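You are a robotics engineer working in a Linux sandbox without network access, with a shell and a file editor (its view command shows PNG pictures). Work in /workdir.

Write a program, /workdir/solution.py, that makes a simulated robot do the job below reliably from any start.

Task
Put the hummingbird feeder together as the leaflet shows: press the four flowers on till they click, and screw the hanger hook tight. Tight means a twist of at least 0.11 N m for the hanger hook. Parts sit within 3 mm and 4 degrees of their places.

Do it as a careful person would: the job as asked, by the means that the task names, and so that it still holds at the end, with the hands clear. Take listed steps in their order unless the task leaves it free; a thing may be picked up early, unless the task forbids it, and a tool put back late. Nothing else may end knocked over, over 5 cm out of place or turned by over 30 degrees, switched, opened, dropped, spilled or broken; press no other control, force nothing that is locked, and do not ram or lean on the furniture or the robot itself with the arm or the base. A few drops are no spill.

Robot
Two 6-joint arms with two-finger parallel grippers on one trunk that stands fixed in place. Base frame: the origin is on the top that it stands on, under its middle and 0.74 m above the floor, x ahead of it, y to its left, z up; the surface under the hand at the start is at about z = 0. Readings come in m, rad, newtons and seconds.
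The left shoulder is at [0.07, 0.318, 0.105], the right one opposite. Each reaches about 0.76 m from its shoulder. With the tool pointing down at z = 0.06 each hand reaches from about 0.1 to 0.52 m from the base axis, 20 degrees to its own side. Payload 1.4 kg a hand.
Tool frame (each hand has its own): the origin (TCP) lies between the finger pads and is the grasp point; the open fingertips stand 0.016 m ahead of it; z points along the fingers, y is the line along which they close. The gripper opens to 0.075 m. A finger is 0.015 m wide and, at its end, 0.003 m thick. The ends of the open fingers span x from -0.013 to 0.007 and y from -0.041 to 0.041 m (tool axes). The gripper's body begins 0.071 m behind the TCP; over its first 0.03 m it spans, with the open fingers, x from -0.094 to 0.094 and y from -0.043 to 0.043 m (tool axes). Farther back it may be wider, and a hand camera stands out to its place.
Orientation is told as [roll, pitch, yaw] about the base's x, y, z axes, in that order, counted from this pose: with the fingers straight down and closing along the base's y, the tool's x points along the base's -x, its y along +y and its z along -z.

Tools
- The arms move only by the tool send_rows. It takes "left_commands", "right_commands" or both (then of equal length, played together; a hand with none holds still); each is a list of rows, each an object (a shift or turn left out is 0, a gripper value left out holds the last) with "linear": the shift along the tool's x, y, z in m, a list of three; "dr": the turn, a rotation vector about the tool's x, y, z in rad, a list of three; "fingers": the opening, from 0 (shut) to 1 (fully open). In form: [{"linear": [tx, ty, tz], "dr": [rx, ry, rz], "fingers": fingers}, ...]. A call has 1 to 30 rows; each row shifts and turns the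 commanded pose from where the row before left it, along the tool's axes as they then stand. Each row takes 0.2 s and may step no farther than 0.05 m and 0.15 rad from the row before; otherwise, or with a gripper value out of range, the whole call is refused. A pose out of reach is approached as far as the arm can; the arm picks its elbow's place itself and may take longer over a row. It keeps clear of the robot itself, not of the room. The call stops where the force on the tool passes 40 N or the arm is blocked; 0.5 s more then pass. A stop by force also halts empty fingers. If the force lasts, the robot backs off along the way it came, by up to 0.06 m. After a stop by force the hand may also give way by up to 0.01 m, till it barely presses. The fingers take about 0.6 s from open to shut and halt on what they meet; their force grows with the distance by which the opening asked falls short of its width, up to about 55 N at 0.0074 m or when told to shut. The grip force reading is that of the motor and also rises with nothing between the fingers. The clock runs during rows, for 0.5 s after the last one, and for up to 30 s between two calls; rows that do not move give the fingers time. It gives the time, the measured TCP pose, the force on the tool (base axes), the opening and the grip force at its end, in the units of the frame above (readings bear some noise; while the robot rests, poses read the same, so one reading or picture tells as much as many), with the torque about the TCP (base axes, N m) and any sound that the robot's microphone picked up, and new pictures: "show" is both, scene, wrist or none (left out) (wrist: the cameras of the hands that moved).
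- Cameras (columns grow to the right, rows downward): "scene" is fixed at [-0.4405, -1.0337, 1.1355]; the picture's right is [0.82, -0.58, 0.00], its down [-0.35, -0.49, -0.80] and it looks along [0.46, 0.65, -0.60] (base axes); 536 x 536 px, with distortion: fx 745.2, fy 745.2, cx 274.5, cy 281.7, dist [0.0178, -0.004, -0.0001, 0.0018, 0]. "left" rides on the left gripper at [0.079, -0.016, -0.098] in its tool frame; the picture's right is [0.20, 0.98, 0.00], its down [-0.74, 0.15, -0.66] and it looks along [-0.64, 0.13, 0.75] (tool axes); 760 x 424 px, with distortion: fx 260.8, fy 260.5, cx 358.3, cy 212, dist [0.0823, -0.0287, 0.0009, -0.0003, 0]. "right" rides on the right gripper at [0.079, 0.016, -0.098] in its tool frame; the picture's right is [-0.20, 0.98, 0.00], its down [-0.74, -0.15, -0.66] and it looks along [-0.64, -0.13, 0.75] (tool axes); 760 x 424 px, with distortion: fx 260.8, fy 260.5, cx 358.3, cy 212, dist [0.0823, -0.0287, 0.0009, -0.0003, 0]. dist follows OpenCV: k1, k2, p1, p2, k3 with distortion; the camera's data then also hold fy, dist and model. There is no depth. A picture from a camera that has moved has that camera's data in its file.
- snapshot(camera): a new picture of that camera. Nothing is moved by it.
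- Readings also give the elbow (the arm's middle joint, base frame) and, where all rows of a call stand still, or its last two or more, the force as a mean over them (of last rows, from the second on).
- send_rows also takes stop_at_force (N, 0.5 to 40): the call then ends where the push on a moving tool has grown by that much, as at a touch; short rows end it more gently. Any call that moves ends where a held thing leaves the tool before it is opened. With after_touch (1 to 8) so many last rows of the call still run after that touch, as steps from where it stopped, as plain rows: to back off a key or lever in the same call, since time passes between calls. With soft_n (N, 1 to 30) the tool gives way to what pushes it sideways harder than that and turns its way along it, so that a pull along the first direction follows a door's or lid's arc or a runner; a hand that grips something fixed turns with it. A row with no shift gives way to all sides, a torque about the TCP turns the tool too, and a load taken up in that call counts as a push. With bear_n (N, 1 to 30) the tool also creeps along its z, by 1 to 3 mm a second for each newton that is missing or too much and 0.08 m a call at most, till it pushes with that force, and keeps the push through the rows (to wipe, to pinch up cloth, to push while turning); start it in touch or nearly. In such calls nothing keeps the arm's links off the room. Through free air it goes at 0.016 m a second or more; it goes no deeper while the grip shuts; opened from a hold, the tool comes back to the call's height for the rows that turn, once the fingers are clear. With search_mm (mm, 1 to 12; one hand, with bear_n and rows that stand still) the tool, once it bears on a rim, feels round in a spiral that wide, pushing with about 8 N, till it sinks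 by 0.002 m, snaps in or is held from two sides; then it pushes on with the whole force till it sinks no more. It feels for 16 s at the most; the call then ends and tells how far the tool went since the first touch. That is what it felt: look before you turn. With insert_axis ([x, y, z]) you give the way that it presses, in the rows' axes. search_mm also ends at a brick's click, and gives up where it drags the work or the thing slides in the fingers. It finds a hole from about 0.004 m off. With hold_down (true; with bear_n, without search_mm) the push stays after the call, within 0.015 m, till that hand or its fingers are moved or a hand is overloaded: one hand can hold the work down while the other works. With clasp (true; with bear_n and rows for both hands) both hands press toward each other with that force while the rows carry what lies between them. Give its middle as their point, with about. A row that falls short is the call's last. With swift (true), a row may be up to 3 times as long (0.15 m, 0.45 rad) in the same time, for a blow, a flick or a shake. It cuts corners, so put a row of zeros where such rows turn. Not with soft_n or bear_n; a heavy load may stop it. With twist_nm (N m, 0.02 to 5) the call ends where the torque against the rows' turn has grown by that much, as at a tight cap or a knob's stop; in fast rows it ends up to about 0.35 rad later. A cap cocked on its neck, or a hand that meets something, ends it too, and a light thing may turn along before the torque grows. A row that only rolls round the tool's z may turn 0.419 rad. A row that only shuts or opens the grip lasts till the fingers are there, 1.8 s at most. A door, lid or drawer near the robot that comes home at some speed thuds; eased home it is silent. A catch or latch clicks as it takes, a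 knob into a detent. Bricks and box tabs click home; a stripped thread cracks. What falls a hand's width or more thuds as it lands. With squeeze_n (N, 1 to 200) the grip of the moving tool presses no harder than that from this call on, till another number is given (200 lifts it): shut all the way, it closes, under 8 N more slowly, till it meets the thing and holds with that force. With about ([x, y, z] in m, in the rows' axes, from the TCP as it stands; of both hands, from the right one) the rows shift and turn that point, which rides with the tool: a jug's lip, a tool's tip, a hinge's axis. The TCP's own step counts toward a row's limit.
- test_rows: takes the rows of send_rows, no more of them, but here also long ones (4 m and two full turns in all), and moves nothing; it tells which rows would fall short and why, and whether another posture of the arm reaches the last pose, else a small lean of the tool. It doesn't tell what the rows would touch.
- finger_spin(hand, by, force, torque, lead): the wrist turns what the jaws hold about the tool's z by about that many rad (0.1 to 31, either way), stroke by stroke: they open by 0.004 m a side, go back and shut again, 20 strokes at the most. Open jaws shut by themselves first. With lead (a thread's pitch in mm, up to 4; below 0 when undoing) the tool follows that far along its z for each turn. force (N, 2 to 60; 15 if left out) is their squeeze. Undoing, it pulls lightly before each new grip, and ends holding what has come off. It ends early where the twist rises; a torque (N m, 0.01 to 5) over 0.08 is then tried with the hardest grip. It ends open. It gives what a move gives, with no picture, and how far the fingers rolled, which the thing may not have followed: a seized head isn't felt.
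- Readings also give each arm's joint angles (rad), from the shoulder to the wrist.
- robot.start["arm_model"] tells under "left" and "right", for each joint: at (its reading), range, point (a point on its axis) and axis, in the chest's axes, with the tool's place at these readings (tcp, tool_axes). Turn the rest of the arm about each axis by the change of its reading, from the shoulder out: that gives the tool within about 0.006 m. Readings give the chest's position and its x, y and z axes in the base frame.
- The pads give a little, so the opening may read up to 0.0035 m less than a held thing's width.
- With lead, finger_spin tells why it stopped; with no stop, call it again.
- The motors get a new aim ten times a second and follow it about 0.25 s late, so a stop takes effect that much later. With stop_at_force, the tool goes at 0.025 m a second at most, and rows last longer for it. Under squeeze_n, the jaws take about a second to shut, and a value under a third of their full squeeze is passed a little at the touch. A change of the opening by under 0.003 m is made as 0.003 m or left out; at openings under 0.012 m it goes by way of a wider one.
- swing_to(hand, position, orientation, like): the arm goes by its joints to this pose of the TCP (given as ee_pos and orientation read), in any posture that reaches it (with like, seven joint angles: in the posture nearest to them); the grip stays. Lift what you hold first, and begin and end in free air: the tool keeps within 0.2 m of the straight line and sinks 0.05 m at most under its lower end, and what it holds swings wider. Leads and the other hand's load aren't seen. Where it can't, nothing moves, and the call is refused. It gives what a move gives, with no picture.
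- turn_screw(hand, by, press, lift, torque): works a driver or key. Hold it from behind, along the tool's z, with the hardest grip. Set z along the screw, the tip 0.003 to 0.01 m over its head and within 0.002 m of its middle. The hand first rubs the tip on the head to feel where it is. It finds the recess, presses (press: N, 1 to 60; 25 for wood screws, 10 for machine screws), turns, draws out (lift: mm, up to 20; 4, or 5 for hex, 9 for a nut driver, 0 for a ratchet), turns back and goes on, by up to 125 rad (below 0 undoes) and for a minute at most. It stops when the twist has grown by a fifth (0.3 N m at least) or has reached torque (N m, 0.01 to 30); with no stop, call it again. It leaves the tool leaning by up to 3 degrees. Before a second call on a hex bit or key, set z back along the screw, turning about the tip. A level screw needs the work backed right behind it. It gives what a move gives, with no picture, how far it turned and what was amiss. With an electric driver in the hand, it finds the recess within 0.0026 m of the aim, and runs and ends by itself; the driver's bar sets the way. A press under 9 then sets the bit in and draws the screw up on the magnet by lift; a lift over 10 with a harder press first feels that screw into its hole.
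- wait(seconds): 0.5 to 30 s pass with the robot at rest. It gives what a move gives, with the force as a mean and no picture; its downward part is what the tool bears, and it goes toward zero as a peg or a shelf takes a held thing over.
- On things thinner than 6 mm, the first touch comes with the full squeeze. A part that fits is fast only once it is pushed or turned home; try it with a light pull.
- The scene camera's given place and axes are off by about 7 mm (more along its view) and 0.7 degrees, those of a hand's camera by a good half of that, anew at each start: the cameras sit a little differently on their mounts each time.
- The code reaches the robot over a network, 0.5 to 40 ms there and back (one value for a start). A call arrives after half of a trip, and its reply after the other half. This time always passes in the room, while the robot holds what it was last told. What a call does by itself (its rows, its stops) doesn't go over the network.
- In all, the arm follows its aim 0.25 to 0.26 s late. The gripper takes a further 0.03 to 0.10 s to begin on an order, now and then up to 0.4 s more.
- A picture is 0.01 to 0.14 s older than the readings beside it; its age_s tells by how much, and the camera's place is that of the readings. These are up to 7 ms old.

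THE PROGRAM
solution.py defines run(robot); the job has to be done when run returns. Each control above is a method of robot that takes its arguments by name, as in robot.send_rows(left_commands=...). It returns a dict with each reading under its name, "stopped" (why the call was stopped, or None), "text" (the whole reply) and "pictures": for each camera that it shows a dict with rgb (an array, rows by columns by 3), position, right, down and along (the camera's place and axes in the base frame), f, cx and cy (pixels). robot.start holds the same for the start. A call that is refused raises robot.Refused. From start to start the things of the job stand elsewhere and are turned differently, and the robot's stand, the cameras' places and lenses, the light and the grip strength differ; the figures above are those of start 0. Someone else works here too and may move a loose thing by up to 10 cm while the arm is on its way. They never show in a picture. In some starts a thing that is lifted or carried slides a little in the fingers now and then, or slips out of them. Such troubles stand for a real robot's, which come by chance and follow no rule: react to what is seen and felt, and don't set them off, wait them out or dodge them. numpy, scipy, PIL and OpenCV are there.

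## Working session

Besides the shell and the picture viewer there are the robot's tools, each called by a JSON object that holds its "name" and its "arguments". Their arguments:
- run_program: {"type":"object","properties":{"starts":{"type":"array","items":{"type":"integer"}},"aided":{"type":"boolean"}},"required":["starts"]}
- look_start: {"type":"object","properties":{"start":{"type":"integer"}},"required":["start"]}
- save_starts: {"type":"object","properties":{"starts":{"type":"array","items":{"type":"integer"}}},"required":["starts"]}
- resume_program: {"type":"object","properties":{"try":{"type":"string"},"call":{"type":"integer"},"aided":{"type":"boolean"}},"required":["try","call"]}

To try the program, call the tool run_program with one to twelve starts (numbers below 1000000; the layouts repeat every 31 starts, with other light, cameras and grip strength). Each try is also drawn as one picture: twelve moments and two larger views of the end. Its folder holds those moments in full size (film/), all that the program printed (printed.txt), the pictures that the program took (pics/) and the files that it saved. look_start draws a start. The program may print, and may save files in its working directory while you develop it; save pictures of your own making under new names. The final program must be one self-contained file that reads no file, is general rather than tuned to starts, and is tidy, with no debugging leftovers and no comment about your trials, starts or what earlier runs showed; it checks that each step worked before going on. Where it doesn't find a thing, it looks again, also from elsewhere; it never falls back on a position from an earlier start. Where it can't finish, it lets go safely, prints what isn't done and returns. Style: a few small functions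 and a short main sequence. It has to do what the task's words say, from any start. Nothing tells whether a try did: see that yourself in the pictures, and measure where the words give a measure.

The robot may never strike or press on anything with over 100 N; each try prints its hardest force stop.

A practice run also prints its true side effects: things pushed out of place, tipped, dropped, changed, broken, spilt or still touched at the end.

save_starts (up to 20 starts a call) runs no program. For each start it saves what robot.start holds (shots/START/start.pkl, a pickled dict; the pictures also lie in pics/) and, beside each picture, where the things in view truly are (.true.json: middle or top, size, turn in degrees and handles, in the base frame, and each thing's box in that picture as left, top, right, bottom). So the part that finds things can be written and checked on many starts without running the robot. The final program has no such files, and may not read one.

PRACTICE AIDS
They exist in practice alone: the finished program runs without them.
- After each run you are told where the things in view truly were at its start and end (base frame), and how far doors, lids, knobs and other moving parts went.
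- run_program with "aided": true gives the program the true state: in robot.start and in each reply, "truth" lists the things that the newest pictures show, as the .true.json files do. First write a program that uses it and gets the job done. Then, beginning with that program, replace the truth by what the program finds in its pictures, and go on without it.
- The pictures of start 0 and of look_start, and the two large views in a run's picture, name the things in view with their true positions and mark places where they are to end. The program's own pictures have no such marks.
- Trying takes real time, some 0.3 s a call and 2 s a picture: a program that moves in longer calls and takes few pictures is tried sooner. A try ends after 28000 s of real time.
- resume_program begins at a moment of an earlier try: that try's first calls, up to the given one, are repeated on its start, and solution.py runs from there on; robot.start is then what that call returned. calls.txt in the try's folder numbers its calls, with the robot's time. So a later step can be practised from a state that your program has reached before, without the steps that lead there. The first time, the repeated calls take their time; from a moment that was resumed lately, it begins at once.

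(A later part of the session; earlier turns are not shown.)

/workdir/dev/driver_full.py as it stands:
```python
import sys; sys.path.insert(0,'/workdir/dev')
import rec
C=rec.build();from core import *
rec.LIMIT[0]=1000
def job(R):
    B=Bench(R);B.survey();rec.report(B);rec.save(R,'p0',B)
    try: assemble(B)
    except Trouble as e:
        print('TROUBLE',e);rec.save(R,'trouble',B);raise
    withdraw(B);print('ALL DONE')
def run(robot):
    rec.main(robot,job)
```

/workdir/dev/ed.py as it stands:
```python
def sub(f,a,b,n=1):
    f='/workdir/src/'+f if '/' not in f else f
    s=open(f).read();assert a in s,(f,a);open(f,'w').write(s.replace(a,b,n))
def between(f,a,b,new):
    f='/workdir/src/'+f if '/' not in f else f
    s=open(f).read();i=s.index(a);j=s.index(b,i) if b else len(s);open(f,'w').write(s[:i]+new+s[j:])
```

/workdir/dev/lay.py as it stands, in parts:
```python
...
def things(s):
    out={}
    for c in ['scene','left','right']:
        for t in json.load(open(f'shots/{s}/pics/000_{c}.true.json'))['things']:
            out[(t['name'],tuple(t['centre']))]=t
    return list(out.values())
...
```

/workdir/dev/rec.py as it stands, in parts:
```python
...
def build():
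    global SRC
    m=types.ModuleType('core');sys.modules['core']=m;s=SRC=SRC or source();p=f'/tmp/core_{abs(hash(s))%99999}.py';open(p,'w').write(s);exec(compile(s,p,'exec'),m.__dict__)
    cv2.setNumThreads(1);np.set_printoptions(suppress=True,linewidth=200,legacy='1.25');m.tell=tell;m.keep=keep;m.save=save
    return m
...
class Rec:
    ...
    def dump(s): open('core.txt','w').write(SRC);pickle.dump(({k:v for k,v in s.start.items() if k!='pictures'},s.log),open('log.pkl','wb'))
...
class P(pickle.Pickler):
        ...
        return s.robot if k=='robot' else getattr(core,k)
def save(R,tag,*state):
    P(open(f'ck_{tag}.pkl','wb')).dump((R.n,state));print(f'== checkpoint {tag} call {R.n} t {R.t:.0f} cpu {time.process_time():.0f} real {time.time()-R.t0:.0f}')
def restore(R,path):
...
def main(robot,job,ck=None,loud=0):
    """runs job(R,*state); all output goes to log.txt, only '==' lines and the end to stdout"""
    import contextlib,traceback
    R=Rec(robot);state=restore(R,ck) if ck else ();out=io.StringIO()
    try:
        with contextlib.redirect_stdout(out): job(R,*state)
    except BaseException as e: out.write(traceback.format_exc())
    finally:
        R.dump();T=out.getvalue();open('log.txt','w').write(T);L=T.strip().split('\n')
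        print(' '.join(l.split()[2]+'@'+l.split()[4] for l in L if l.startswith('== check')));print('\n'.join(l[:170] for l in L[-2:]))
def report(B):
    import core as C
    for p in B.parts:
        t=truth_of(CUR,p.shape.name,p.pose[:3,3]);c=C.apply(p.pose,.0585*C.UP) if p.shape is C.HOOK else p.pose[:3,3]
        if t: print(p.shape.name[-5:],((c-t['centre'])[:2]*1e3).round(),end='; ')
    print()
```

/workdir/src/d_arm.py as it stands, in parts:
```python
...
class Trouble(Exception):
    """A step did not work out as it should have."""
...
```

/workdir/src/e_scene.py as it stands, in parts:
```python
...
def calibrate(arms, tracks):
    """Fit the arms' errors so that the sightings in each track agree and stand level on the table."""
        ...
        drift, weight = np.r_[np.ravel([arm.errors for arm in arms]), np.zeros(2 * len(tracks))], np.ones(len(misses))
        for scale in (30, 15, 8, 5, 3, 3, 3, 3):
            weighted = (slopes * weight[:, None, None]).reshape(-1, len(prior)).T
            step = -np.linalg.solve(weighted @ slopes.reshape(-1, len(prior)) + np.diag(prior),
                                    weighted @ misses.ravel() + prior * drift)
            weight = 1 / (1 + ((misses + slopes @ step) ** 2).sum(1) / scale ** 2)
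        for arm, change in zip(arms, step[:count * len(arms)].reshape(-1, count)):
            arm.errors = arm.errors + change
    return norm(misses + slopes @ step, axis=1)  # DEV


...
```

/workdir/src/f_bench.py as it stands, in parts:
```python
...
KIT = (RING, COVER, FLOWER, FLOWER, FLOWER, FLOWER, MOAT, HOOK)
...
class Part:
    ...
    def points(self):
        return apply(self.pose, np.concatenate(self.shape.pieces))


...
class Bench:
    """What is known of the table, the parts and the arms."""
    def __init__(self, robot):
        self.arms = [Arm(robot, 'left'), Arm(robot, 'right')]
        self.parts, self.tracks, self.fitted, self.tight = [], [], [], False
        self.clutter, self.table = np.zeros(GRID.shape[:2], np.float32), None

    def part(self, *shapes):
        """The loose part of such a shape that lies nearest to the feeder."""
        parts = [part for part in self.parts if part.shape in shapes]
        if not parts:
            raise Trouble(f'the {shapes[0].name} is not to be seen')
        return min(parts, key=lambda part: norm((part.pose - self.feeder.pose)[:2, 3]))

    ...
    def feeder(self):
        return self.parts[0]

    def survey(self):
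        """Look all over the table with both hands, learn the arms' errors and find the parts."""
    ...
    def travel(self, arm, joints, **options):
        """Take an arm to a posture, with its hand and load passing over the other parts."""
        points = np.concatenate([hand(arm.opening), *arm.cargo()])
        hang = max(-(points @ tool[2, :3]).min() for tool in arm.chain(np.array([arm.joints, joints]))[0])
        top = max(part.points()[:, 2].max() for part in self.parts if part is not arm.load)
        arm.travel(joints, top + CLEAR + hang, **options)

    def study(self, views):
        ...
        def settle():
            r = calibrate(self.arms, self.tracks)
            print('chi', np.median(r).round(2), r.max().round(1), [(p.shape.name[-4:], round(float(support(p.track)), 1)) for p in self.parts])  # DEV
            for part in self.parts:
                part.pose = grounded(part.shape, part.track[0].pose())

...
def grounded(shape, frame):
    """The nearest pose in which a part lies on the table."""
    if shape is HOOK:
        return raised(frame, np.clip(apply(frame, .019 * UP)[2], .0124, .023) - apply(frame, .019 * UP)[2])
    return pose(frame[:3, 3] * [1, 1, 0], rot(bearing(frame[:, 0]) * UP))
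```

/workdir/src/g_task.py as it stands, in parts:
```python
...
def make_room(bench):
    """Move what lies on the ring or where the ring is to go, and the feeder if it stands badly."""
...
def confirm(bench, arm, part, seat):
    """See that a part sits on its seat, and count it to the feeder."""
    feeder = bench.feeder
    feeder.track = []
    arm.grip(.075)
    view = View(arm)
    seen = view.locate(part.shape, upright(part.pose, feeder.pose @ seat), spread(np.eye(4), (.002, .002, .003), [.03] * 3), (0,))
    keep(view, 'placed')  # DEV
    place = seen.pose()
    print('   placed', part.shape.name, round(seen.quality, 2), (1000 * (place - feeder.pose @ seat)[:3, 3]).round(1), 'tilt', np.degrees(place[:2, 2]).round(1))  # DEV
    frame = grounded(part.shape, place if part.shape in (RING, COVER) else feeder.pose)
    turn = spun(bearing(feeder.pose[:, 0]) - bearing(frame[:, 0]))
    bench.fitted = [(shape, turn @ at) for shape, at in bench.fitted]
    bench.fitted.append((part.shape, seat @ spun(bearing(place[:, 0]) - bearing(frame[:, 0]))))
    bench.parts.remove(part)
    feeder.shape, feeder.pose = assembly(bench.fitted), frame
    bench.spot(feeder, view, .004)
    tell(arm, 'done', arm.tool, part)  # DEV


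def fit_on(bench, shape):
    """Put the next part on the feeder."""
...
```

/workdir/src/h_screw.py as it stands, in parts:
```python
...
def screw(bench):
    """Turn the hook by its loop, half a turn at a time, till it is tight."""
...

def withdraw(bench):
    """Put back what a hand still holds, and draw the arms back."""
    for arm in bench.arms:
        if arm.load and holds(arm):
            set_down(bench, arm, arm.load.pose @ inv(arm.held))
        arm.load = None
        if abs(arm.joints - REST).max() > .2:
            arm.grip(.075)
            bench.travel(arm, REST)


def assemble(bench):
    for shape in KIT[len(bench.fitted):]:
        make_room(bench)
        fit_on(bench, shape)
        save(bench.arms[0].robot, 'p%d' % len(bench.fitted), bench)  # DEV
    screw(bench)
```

```bash
cd /workdir; python - <<'E'
import sys;sys.path.insert(0,'dev')
from lay import things
import numpy as np
for s in range(40):
    T=things(s);h=[t for t in T if t['name']=='hanger hook'];b=[t for t in T if t['name']=='hook block']
    o=f'{s:2d} '
    for t in h:
        c=np.array(t['centre'][:2]);d=min(((np.hypot(*(c-b_)),np.degrees(np.arctan2(*(c-b_)[::-1]))) for b_ in((.06,.3),(.06,-.3))))
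        o+=f"hook {t['centre']} r {d[0]:.2f} @{d[1]:.0f} yaw {t['yaw']} tilt {t['tilt']} {t['foot_top_z']}"
    for t in b: o+=f" block {t['centre'][:2]}"
    print(o)
print(h[0],b[0])
E
```

```text
 0 hook [0.359, 0.55, 0.019] r 0.39 @40 yaw 76.0 tilt 96 [0.0, 0.037] block [0.395, 0.615]
 1 hook [0.222, 0.371, 0.011] r 0.18 @24 yaw -17.0 tilt 92 [-0.011, 0.032] block [0.395, 0.415]
 2 hook [0.282, 0.329, 0.014] r 0.22 @7 yaw -167.0 tilt 89 [-0.007, 0.034] block [0.395, 0.565]
 3 hook [0.591, 0.384, 0.009] r 0.54 @9 yaw 90.0 tilt 97 [-0.011, 0.028] block [0.674, 0.363]
 4 hook [0.129, 0.126, 0.009] r 0.19 @-68 yaw 172.0 tilt 97 [-0.011, 0.028] block [0.345, 0.165]
 5 hook [0.403, 0.594, 0.009] r 0.45 @41 yaw -110.0 tilt 96 [-0.012, 0.03] block [0.395, 0.515]
 6 hook [0.388, 0.483, 0.016] r 0.38 @29 yaw -27.0 tilt 94 [0.0, 0.032] block [0.398, 0.557]
 7 hook [0.469, 0.21, 0.014] r 0.42 @-12 yaw 48.0 tilt 88 [-0.005, 0.033] block [0.395, 0.415]
 8 hook [0.226, 0.595, 0.011] r 0.34 @61 yaw -131.0 tilt 92 [-0.011, 0.032] block [0.287, 0.607]
 9 hook [0.502, 0.468, 0.009] r 0.47 @21 yaw -121.0 tilt 96 [-0.012, 0.03] block [0.643, 0.368]
10 hook [0.407, 0.596, 0.009] r 0.46 @40 yaw -158.0 tilt 97 [-0.011, 0.028] block [0.332, 0.609]
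11 hook [0.33, 0.71, 0.009] r 0.49 @57 yaw 154.0 tilt 96 [-0.012, 0.03] block [0.348, 0.655]
12 hook [0.723, 0.411, 0.012] r 0.67 @10 yaw -30.0 tilt 90 [-0.008, 0.033] block [0.659, 0.368]
13 hook [0.3, 0.243, 0.012] r 0.25 @-13 yaw 82.0 tilt 90 [-0.008, 0.033] block [0.395, 0.515]
14 hook [0.181, 0.588, 0.009] r 0.31 @67 yaw 88.0 tilt 97 [-0.011, 0.029] block [0.395, 0.615]
15 hook [0.308, 0.427, 0.019] r 0.28 @27 yaw 158.0 tilt 97 [-0.001, 0.039] block [0.395, 0.565]
16 hook [0.555, 0.489, 0.009] r 0.53 @21 yaw -61.0 tilt 96 [-0.012, 0.03] block [0.643, 0.368]
17 hook [0.211, -0.12, 0.009] r 0.23 @50 yaw -109.0 tilt 96 [-0.012, 0.03]
18 hook [0.364, 0.249, 0.011] r 0.31 @-10 yaw 140.0 tilt 92 [-0.011, 0.032] block [0.296, 0.236]
19 hook [0.385, 0.37, 0.014] r 0.33 @12 yaw 111.0 tilt 102 [-0.011, 0.038] block [0.395, 0.565]
20 hook [0.355, 0.295, 0.014] r 0.30 @-1 yaw 39.0 tilt 97 [-0.012, 0.039] block [0.345, 0.515]
21 hook [0.499, 0.06, 0.009] r 0.50 @-29 yaw 108.0 tilt 97 [-0.011, 0.028]
22 hook [0.524, 0.512, 0.009] r 0.51 @25 yaw 97.0 tilt 97 [-0.011, 0.028] block [0.435, 0.532]
23 hook [0.564, 0.593, 0.009] r 0.58 @30 yaw -29.0 tilt 97 [-0.011, 0.029] block [0.513, 0.595]
24 hook [0.762, -0.139, 0.012] r 0.72 @13 yaw -169.0 tilt 90 [-0.003, 0.028]
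25 hook [0.219, 0.606, 0.011] r 0.34 @63 yaw 90.0 tilt 92 [-0.011, 0.032] block [0.395, 0.615]
26 hook [0.298, 0.523, 0.011] r 0.33 @43 yaw 46.0 tilt 92 [-0.01, 0.032] block [0.395, 0.615]
27 hook [0.316, 0.393, 0.015] r 0.27 @20 yaw -180.0 tilt 98 [-0.008, 0.038] block [0.395, 0.515]
28 hook [0.218, 0.086, 0.009] r 0.27 @-54 yaw 56.0 tilt 96 [-0.012, 0.03]
29 hook [0.367, 0.19, 0.011] r 0.33 @-20 yaw -42.0 tilt 92 [-0.011, 0.032] block [0.416, 0.186]
30 hook [0.428, 0.686, 0.011] r 0.53 @46 yaw -73.0 tilt 92 [-0.011, 0.032] block [0.395, 0.615]
31 hook [0.359, 0.55, 0.019] r 0.39 @40 yaw 76.0 tilt 96 [0.0, 0.037] block [0.395, 0.615]
32 hook [0.222, 0.371, 0.011] r 0.18 @24 yaw -17.0 tilt 92 [-0.011, 0.032] block [0.395, 0.415]
33 hook [0.282, 0.329, 0.014] r 0.22 @7 yaw -167.0 tilt 89 [-0.007, 0.034] block [0.395, 0.565]
34 hook [0.591, 0.384, 0.009] r 0.54 @9 yaw 90.0 tilt 97 [-0.011, 0.028] block [0.674, 0.363]
35 hook [0.129, 0.126, 0.009] r 0.19 @-68 yaw 172.0 tilt 97 [-0.011, 0.028] block [0.345, 0.165]
36 hook [0.403, 0.594, 0.009] r 0.45 @41 yaw -110.0 tilt 96 [-0.012, 0.03] block [0.395, 0.515]
37 hook [0.388, 0.483, 0.016] r 0.38 @29 yaw -27.0 tilt 94 [0.0, 0.032] block [0.398, 0.557]
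38 hook [0.469, 0.21, 0.014] r 0.42 @-12 yaw 48.0 tilt 88 [-0.005, 0.033] block [0.395, 0.415]
39 hook [0.226, 0.595, 0.011] r 0.34 @61 yaw -131.0 tilt 92 [-0.011, 0.032] block [0.287, 0.607]
{'name': 'hanger hook', 'centre': [0.226, 0.595, 0.011], 'size': [0.031, 0.025, 0.117], 'yaw': -131.0, 'tilt': 92, 'foot_top_z': [-0.011, 0.032]} {'name': 'hook block', 'centre': [0.287, 0.607, 0.01], 'size': [0.056, 0.056, 0.02], 'yaw': -106.0, 'tilt': 0, 'foot_top_z': [0.0, 0.02]}
```

```bash
cd /workdir; grep -h -A2 "   placed" runs/02[0-4]_start*/log.txt | grep -v "^--" | paste - - - | sed -E 's/ +/ /g; s/\[[0-9]+ [0-9]+s\] done e\[[^]]*\] [0-9.]+d f\[[^]]*\] w[0-9.]+//; s/dish \[.*//' | sort -k3,3 -s | cut -c1-150
```

```text
 placed feeder cover 0.61 [ 2.4 -1.6 -1.4] tilt [-0.7 0.3]	 spot feeder 0.85 0.85 [-1.2 0.5 -1.3]	  | true z 35 tilt 0 off [ 1 -1] 
 placed feeder cover 0.59 [ 0.4 1. -0.7] tilt [-0.1 -0.5]	 spot feeder 0.91 0.91 [ 0.2 -0.1 1.7]	  | true z 35 tilt 0 off [0 0] 
 placed feeder cover 0.64 [ 0.7 -2.3 -1.6] tilt [0.3 0.2]	 spot feeder 0.84 0.84 [-0.5 0.6 0.7]	  | true z 35 tilt 0 off [ 0 -1] 
 placed feeder cover 0.31 [ 0.2 -0.7 -0.9] tilt [-0. -0.3]	 spot feeder 0.83 0.83 [ 0.1 0.4 -0.7]	  | true z 35 tilt 0 off [ 0 -1] 
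 placed feeder cover 0.77 [-0.2 -0.5 -0.3] tilt [ 0.6 -0.2]	 spot feeder 0.9 0.9 [ 0.8 0.2 -0.4]	  | true z 35 tilt 0 off [0 0] 
 placed feeder cover 0.6 [ 1.7 -0.4 0.2] tilt [-2.1 -0.8]	 spot feeder 0.82 0.82 [-0.2 0.2 -0.5]	  | true z 35 tilt 0 off [1 0] 
 placed feeder flower 0.94 [ 1.3 -2. 0.3] tilt [0. 0.1]	 spot feeder 0.83 0.83 [ 0.7 -0.9 -0.2]	  | true z 46 tilt 0 off [0 0] 
 placed feeder flower 0.95 [ 0.8 -0.1 0.1] tilt [-0.5 0.3]	 spot feeder 0.8 0.8 [ 0.7 -0.2 0.8]	  | true z 46 tilt 0 off [0 1] 
 placed feeder flower 0.98 [-0. 0.3 -0.3] tilt [ 0.3 -0. ]	 spot feeder 0.8 0.8 [-0.1 -0.2 -0.4]	  | true z 46 tilt 0 off [-1 0] 
 placed feeder flower 0.98 [ 1.1 -2. 1.3] tilt [-1.5 -0.2]	 spot feeder 0.82 0.82 [ 1.1 -1.3 0. ]	  | true z 46 tilt 0 off [1 0] 
 placed feeder flower 0.87 [ 1.4 0.2 -3.9] tilt [-0.6 -0.2]	 spot feeder 0.75 0.75 [ 0.3 -0.1 1. ]	  | true z 46 tilt 0 off [-1 0] 
 placed feeder flower 0.99 [-0.6 -0.8 4. ] tilt [-0.2 -1.1]	 spot feeder 0.85 0.85 [1.5 0.8 0. ]	  | true z 46 tilt 0 off [-1 0] 
 placed feeder flower 0.93 [-0. 0.5 3.8] tilt [ 0.2 -0.4]	 spot feeder 0.86 0.86 [ 2.1 -0.1 -0.1]	  | true z 46 tilt 0 off [1 0] 
 placed feeder flower 0.97 [-2.4 -1.2 2.8] tilt [-0.6 0.2]	 spot feeder 0.81 0.81 [-0.5 0.6 -0.7]	  | true z 46 tilt 0 off [0 1] 
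 placed feeder flower 0.96 [-2.4 -1.8 1.9] tilt [-0.5 0.3]	 spot feeder 0.73 0.73 [-0.6 0.3 0.6]	  | true z 46 tilt 0 off [0 0] 
 placed feeder flower 0.94 [ 0.9 -0.9 -1.5] tilt [0.2 0.7]	 spot feeder 0.82 0.82 [ 0.4 -0.2 -0.1]	  | true z 46 tilt 0 off [-1 1] 
 placed feeder flower 0.93 [-0.1 -1.2 1. ] tilt [-0.4 -0.3]	 spot feeder 0.81 0.81 [ 0.1 -0.2 -0.2]	  | true z 46 tilt 0 off [-1 -1] 
 placed feeder flower 0.96 [ 0.3 -0.1 -0.2] tilt [ 0.1 -0.2]	 spot feeder 0.77 0.77 [ 0.2 -0. 0.4]	  | true z 46 tilt 0 off [0 0] 
 placed feeder flower 0.99 [-0.6 -1.1 1.7] tilt [-0.2 1.1]	 spot feeder 0.78 0.78 [ 0.1 0.8 -0.3]	  | true z 46 tilt 0 off [-1 0] 
 placed feeder flower 0.95 [-1.1 1.5 4.8] tilt [-1.6 0.9]	 spot feeder 0.86 0.86 [ 1.1 -0.2 -0.1]	  | true z 46 tilt 0 off [0 0] 
 placed feeder flower 0.93 [-1.3 -0.8 4.9] tilt [-0.6 -0.3]	 spot feeder 0.82 0.82 [ 1.3 0.4 -0.2]	  | true z 46 tilt 0 off [1 0] 
 placed feeder flower 0.92 [-0.1 -0.8 -3.4] tilt [-0.1 0.4]	 spot feeder 0.73 0.73 [-0.6 0.4 0.8]	  | true z 46 tilt 0 off [-1 1] 
 placed feeder flower 0.92 [-0.9 -0.5 2.3] tilt [0.1 0.2]	 spot feeder 0.86 0.86 [ 0.6 -1.1 0.3]	  | true z 46 tilt 0 off [ 1 -1] 
 placed feeder flower 0.96 [-0.3 -0.7 2. ] tilt [-0.3 0.1]	 spot feeder 0.82 0.82 [ 0.5 0.8 -0.4]	  | true z 46 tilt 0 off [-1 0] 
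 placed feeder flower 0.97 [0.9 0.2 1.1] tilt [-0.4 -0.2]	 spot feeder 0.79 0.79 [ 0.6 -0.8 -1.1]	  | true z 46 tilt 0 off [0 0] 
 placed hanger hook 0.79 [ 1.7 -0.3 -0.5] tilt [-1.1 1.2]	 spot feeder 0.0 0.91 [ 0.8 -0. 2. ]	  | true z 94 tilt 0 off [0 0] 
 placed hanger hook 0.76 [ 0. -0.9 -0.5] tilt [-0.6 1.2]	 spot feeder 0.0 0.82 [ 0.6 -1. 1. ]	  | true z 94 tilt 0 off [0 0] 
 placed hanger hook 0.76 [ 1.1 -0.2 -0.2] tilt [-0.4 0.7]	 spot feeder 0.0 0.84 [ 0.6 -0.8 1.3]	  | true z 94 tilt 0 off [0 0] 
 placed ant moat 0.86 [-0.7 2.2 -0.2] tilt [0.2 0.5]	 spot feeder 0.64 0.76 [-0.6 1.2 0.7]	  | true z 64 tilt 0 off [1 0] 
 placed ant moat 0.82 [ 0.1 -1.4 -0. ] tilt [0.2 0.1]	 spot feeder 0.67 0.7 [ 0.8 -0.4 1.1]	  | true z 64 tilt 0 off [ 0 -1] 
 placed ant moat 0.71 [ 1.1 -0.8 0. ] tilt [-0.1 1.8]	 spot feeder 0.68 0.79 [ 0.8 -0.3 -0.2]	  | true z 64 tilt 0 off [0 0] 
 placed ant moat 0.66 [-1.2 -0.6 -3.3] tilt [ 3.6 -0.9]	 spot feeder 0.0 0.76 [-2.1 -0.7 -1.6]	  | true z 64 tilt 0 off [-1 1] 
 placed perch ring 0.84 [ 0.6 -0.3 -0.6] tilt [ 0.4 -0.2]	 spot feeder 0.87 0.87 [-0.1 -0.1 -0.3]	  | true z 18 tilt 0 off [0 1] 
 placed perch ring 0.81 [ 1.7 0.4 -0.3] tilt [-0.4 -0.1]	 spot feeder 0.86 0.86 [-0.2 0.1 0.4]	  | true z 18 tilt 0 off [1 0] 
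 placed perch ring 0.89 [0.8 0.5 0.9] tilt [0.7 0.3]	 spot feeder 0.89 0.89 [-0.1 -0.1 1. ]	  | true z 18 tilt 0 off [1 0] 
 placed perch ring 0.9 [ 0.8 -0.3 0.8] tilt [0.4 0.3]	 spot feeder 0.89 0.89 [-0.1 0.1 0.3]	  | true z 18 tilt 0 off [ 0 -1] 
 placed perch ring 0.78 [-0.3 1.9 -0.4] tilt [0.5 0.1]	 spot feeder 0.82 0.82 [-0. 0. 0.]	  | true z 18 tilt 0 off [0 0] 
 placed perch ring 0.84 [-0.8 0.7 -0.4] tilt [0.5 0.4]	 spot feeder 0.85 0.85 [-0.1 -0.2 0.6]	  | true z 18 tilt 0 off [1 0] 
 placed perch ring 0.83 [-0.3 0.8 0.7] tilt [0.1 0.1]	 spot feeder 0.84 0.84 [-0. 0. 1.5]	  | true z 18 tilt 0 off [1 0] 
```

```bash
cd /workdir; cat > /tmp/e.py <<'E'
import sys;sys.path.insert(0,'/workdir/dev')
from ed import *
between('h_screw.py',"def assemble(bench):",None,'''def assemble(bench):
    """Look over the table, and do what is still to be done."""
    bench.survey()
    save(bench.robot, 'p%d' % len(bench.fitted), bench, report=True)  # DEV
    for shape in KIT[len(bench.fitted):]:
        make_room(bench)
        fit_on(bench, shape)
        save(bench.robot, 'p%d' % len(bench.fitted), bench)  # DEV
    screw(bench)


def attempt(step, bench):
    """Take a step; tells whether it worked."""
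    try:
        step(bench)
    except (Trouble, bench.robot.Refused) as trouble:
        print(f'Trouble: {trouble}.')
        save(bench.robot, 'trouble', bench)  # DEV
        return False
    return True


def run(robot):
    bench = Bench(robot)
    for _ in range(ATTEMPTS):
        attempt(assemble, bench)
        any(attempt(withdraw, bench) for _ in range(3))
        if bench.tight:
            return print('The feeder is put together.')
    undone = [f'fitting the {shape.name}' for shape in KIT[len(bench.fitted):]] + ['screwing the hook tight']
    print('Not done:', ', '.join(undone))
''')
sub('h_screw.py',"def withdraw(bench):","ATTEMPTS = 4\n\n\ndef withdraw(bench):")
sub('f_bench.py',"        self.arms = [Arm(robot, 'left'), Arm(robot, 'right')]","        self.robot, self.arms = robot, [Arm(robot, 'left'), Arm(robot, 'right')]")
sub('f_bench.py',"top = max(part.points()[:, 2].max() for part in self.parts if part is not arm.load)","top = max([TIP] + [part.points()[:, 2].max() for part in self.parts if part is not arm.load])")
sub('f_bench.py',"""            r = calibrate(self.arms, self.tracks)
            print('chi', np.median(r).round(2), r.max().round(1), [""","""            calibrate(self.arms, self.tracks)
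            print('found', [""")
sub('e_scene.py',"    return norm(misses + slopes @ step, axis=1)  # DEV\n","")
sub('g_task.py',"""    frame = grounded(part.shape, place if""","""    if seen.share < .4 or norm(gap(feeder.pose @ seat, place)[:3]) > .008 or norm(place[:2, 2]) > rad(6):
        raise Trouble(f'the {part.shape.name} does not sit right')
    frame = grounded(part.shape, place if""")
sub('g_task.py',"round(seen.quality, 2), (1000 * (place","round(seen.share, 2), (1000 * (place")
sub('/workdir/dev/rec.py',"""def save(R,tag,*state):
    P(open(f'ck_{tag}.pkl','wb')).dump((R.n,state));""","""def save(R,tag,*state,**kw):
    if kw: report(state[0])
    P(open(f'ck_{tag}.pkl' if not os.path.exists(f'ck_{tag}.pkl') and tag!='trouble' else f'ck_{tag}_{R.n}.pkl','wb')).dump((R.n,state));""")
sub('/workdir/dev/rec.py',"""print(' '.join(l.split()[2]+'@'+l.split()[4] for l in L if l.startswith('== check')));print('\\n'.join(l[:170] for l in L[-2:]))""","""print(' '.join(l.split()[2]+'@'+l.split()[4] if l[0]=='=' else '<'+l[9:70]+'>' for l in L if l.startswith(('== check','Trouble:')) and not l.startswith('== checkpoint s')),'|',L[-1][:150])""")
E
python /tmp/e.py; cat > solution.py <<'E'
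import sys; sys.path.insert(0,'/workdir/dev')
import rec
C=rec.build()
rec.LIMIT[0]=1300
def run(robot):
    rec.main(robot,C.run)
E
cp solution.py dev/driver_full.py; python -c "import solution"
```

```text
(no output)
```

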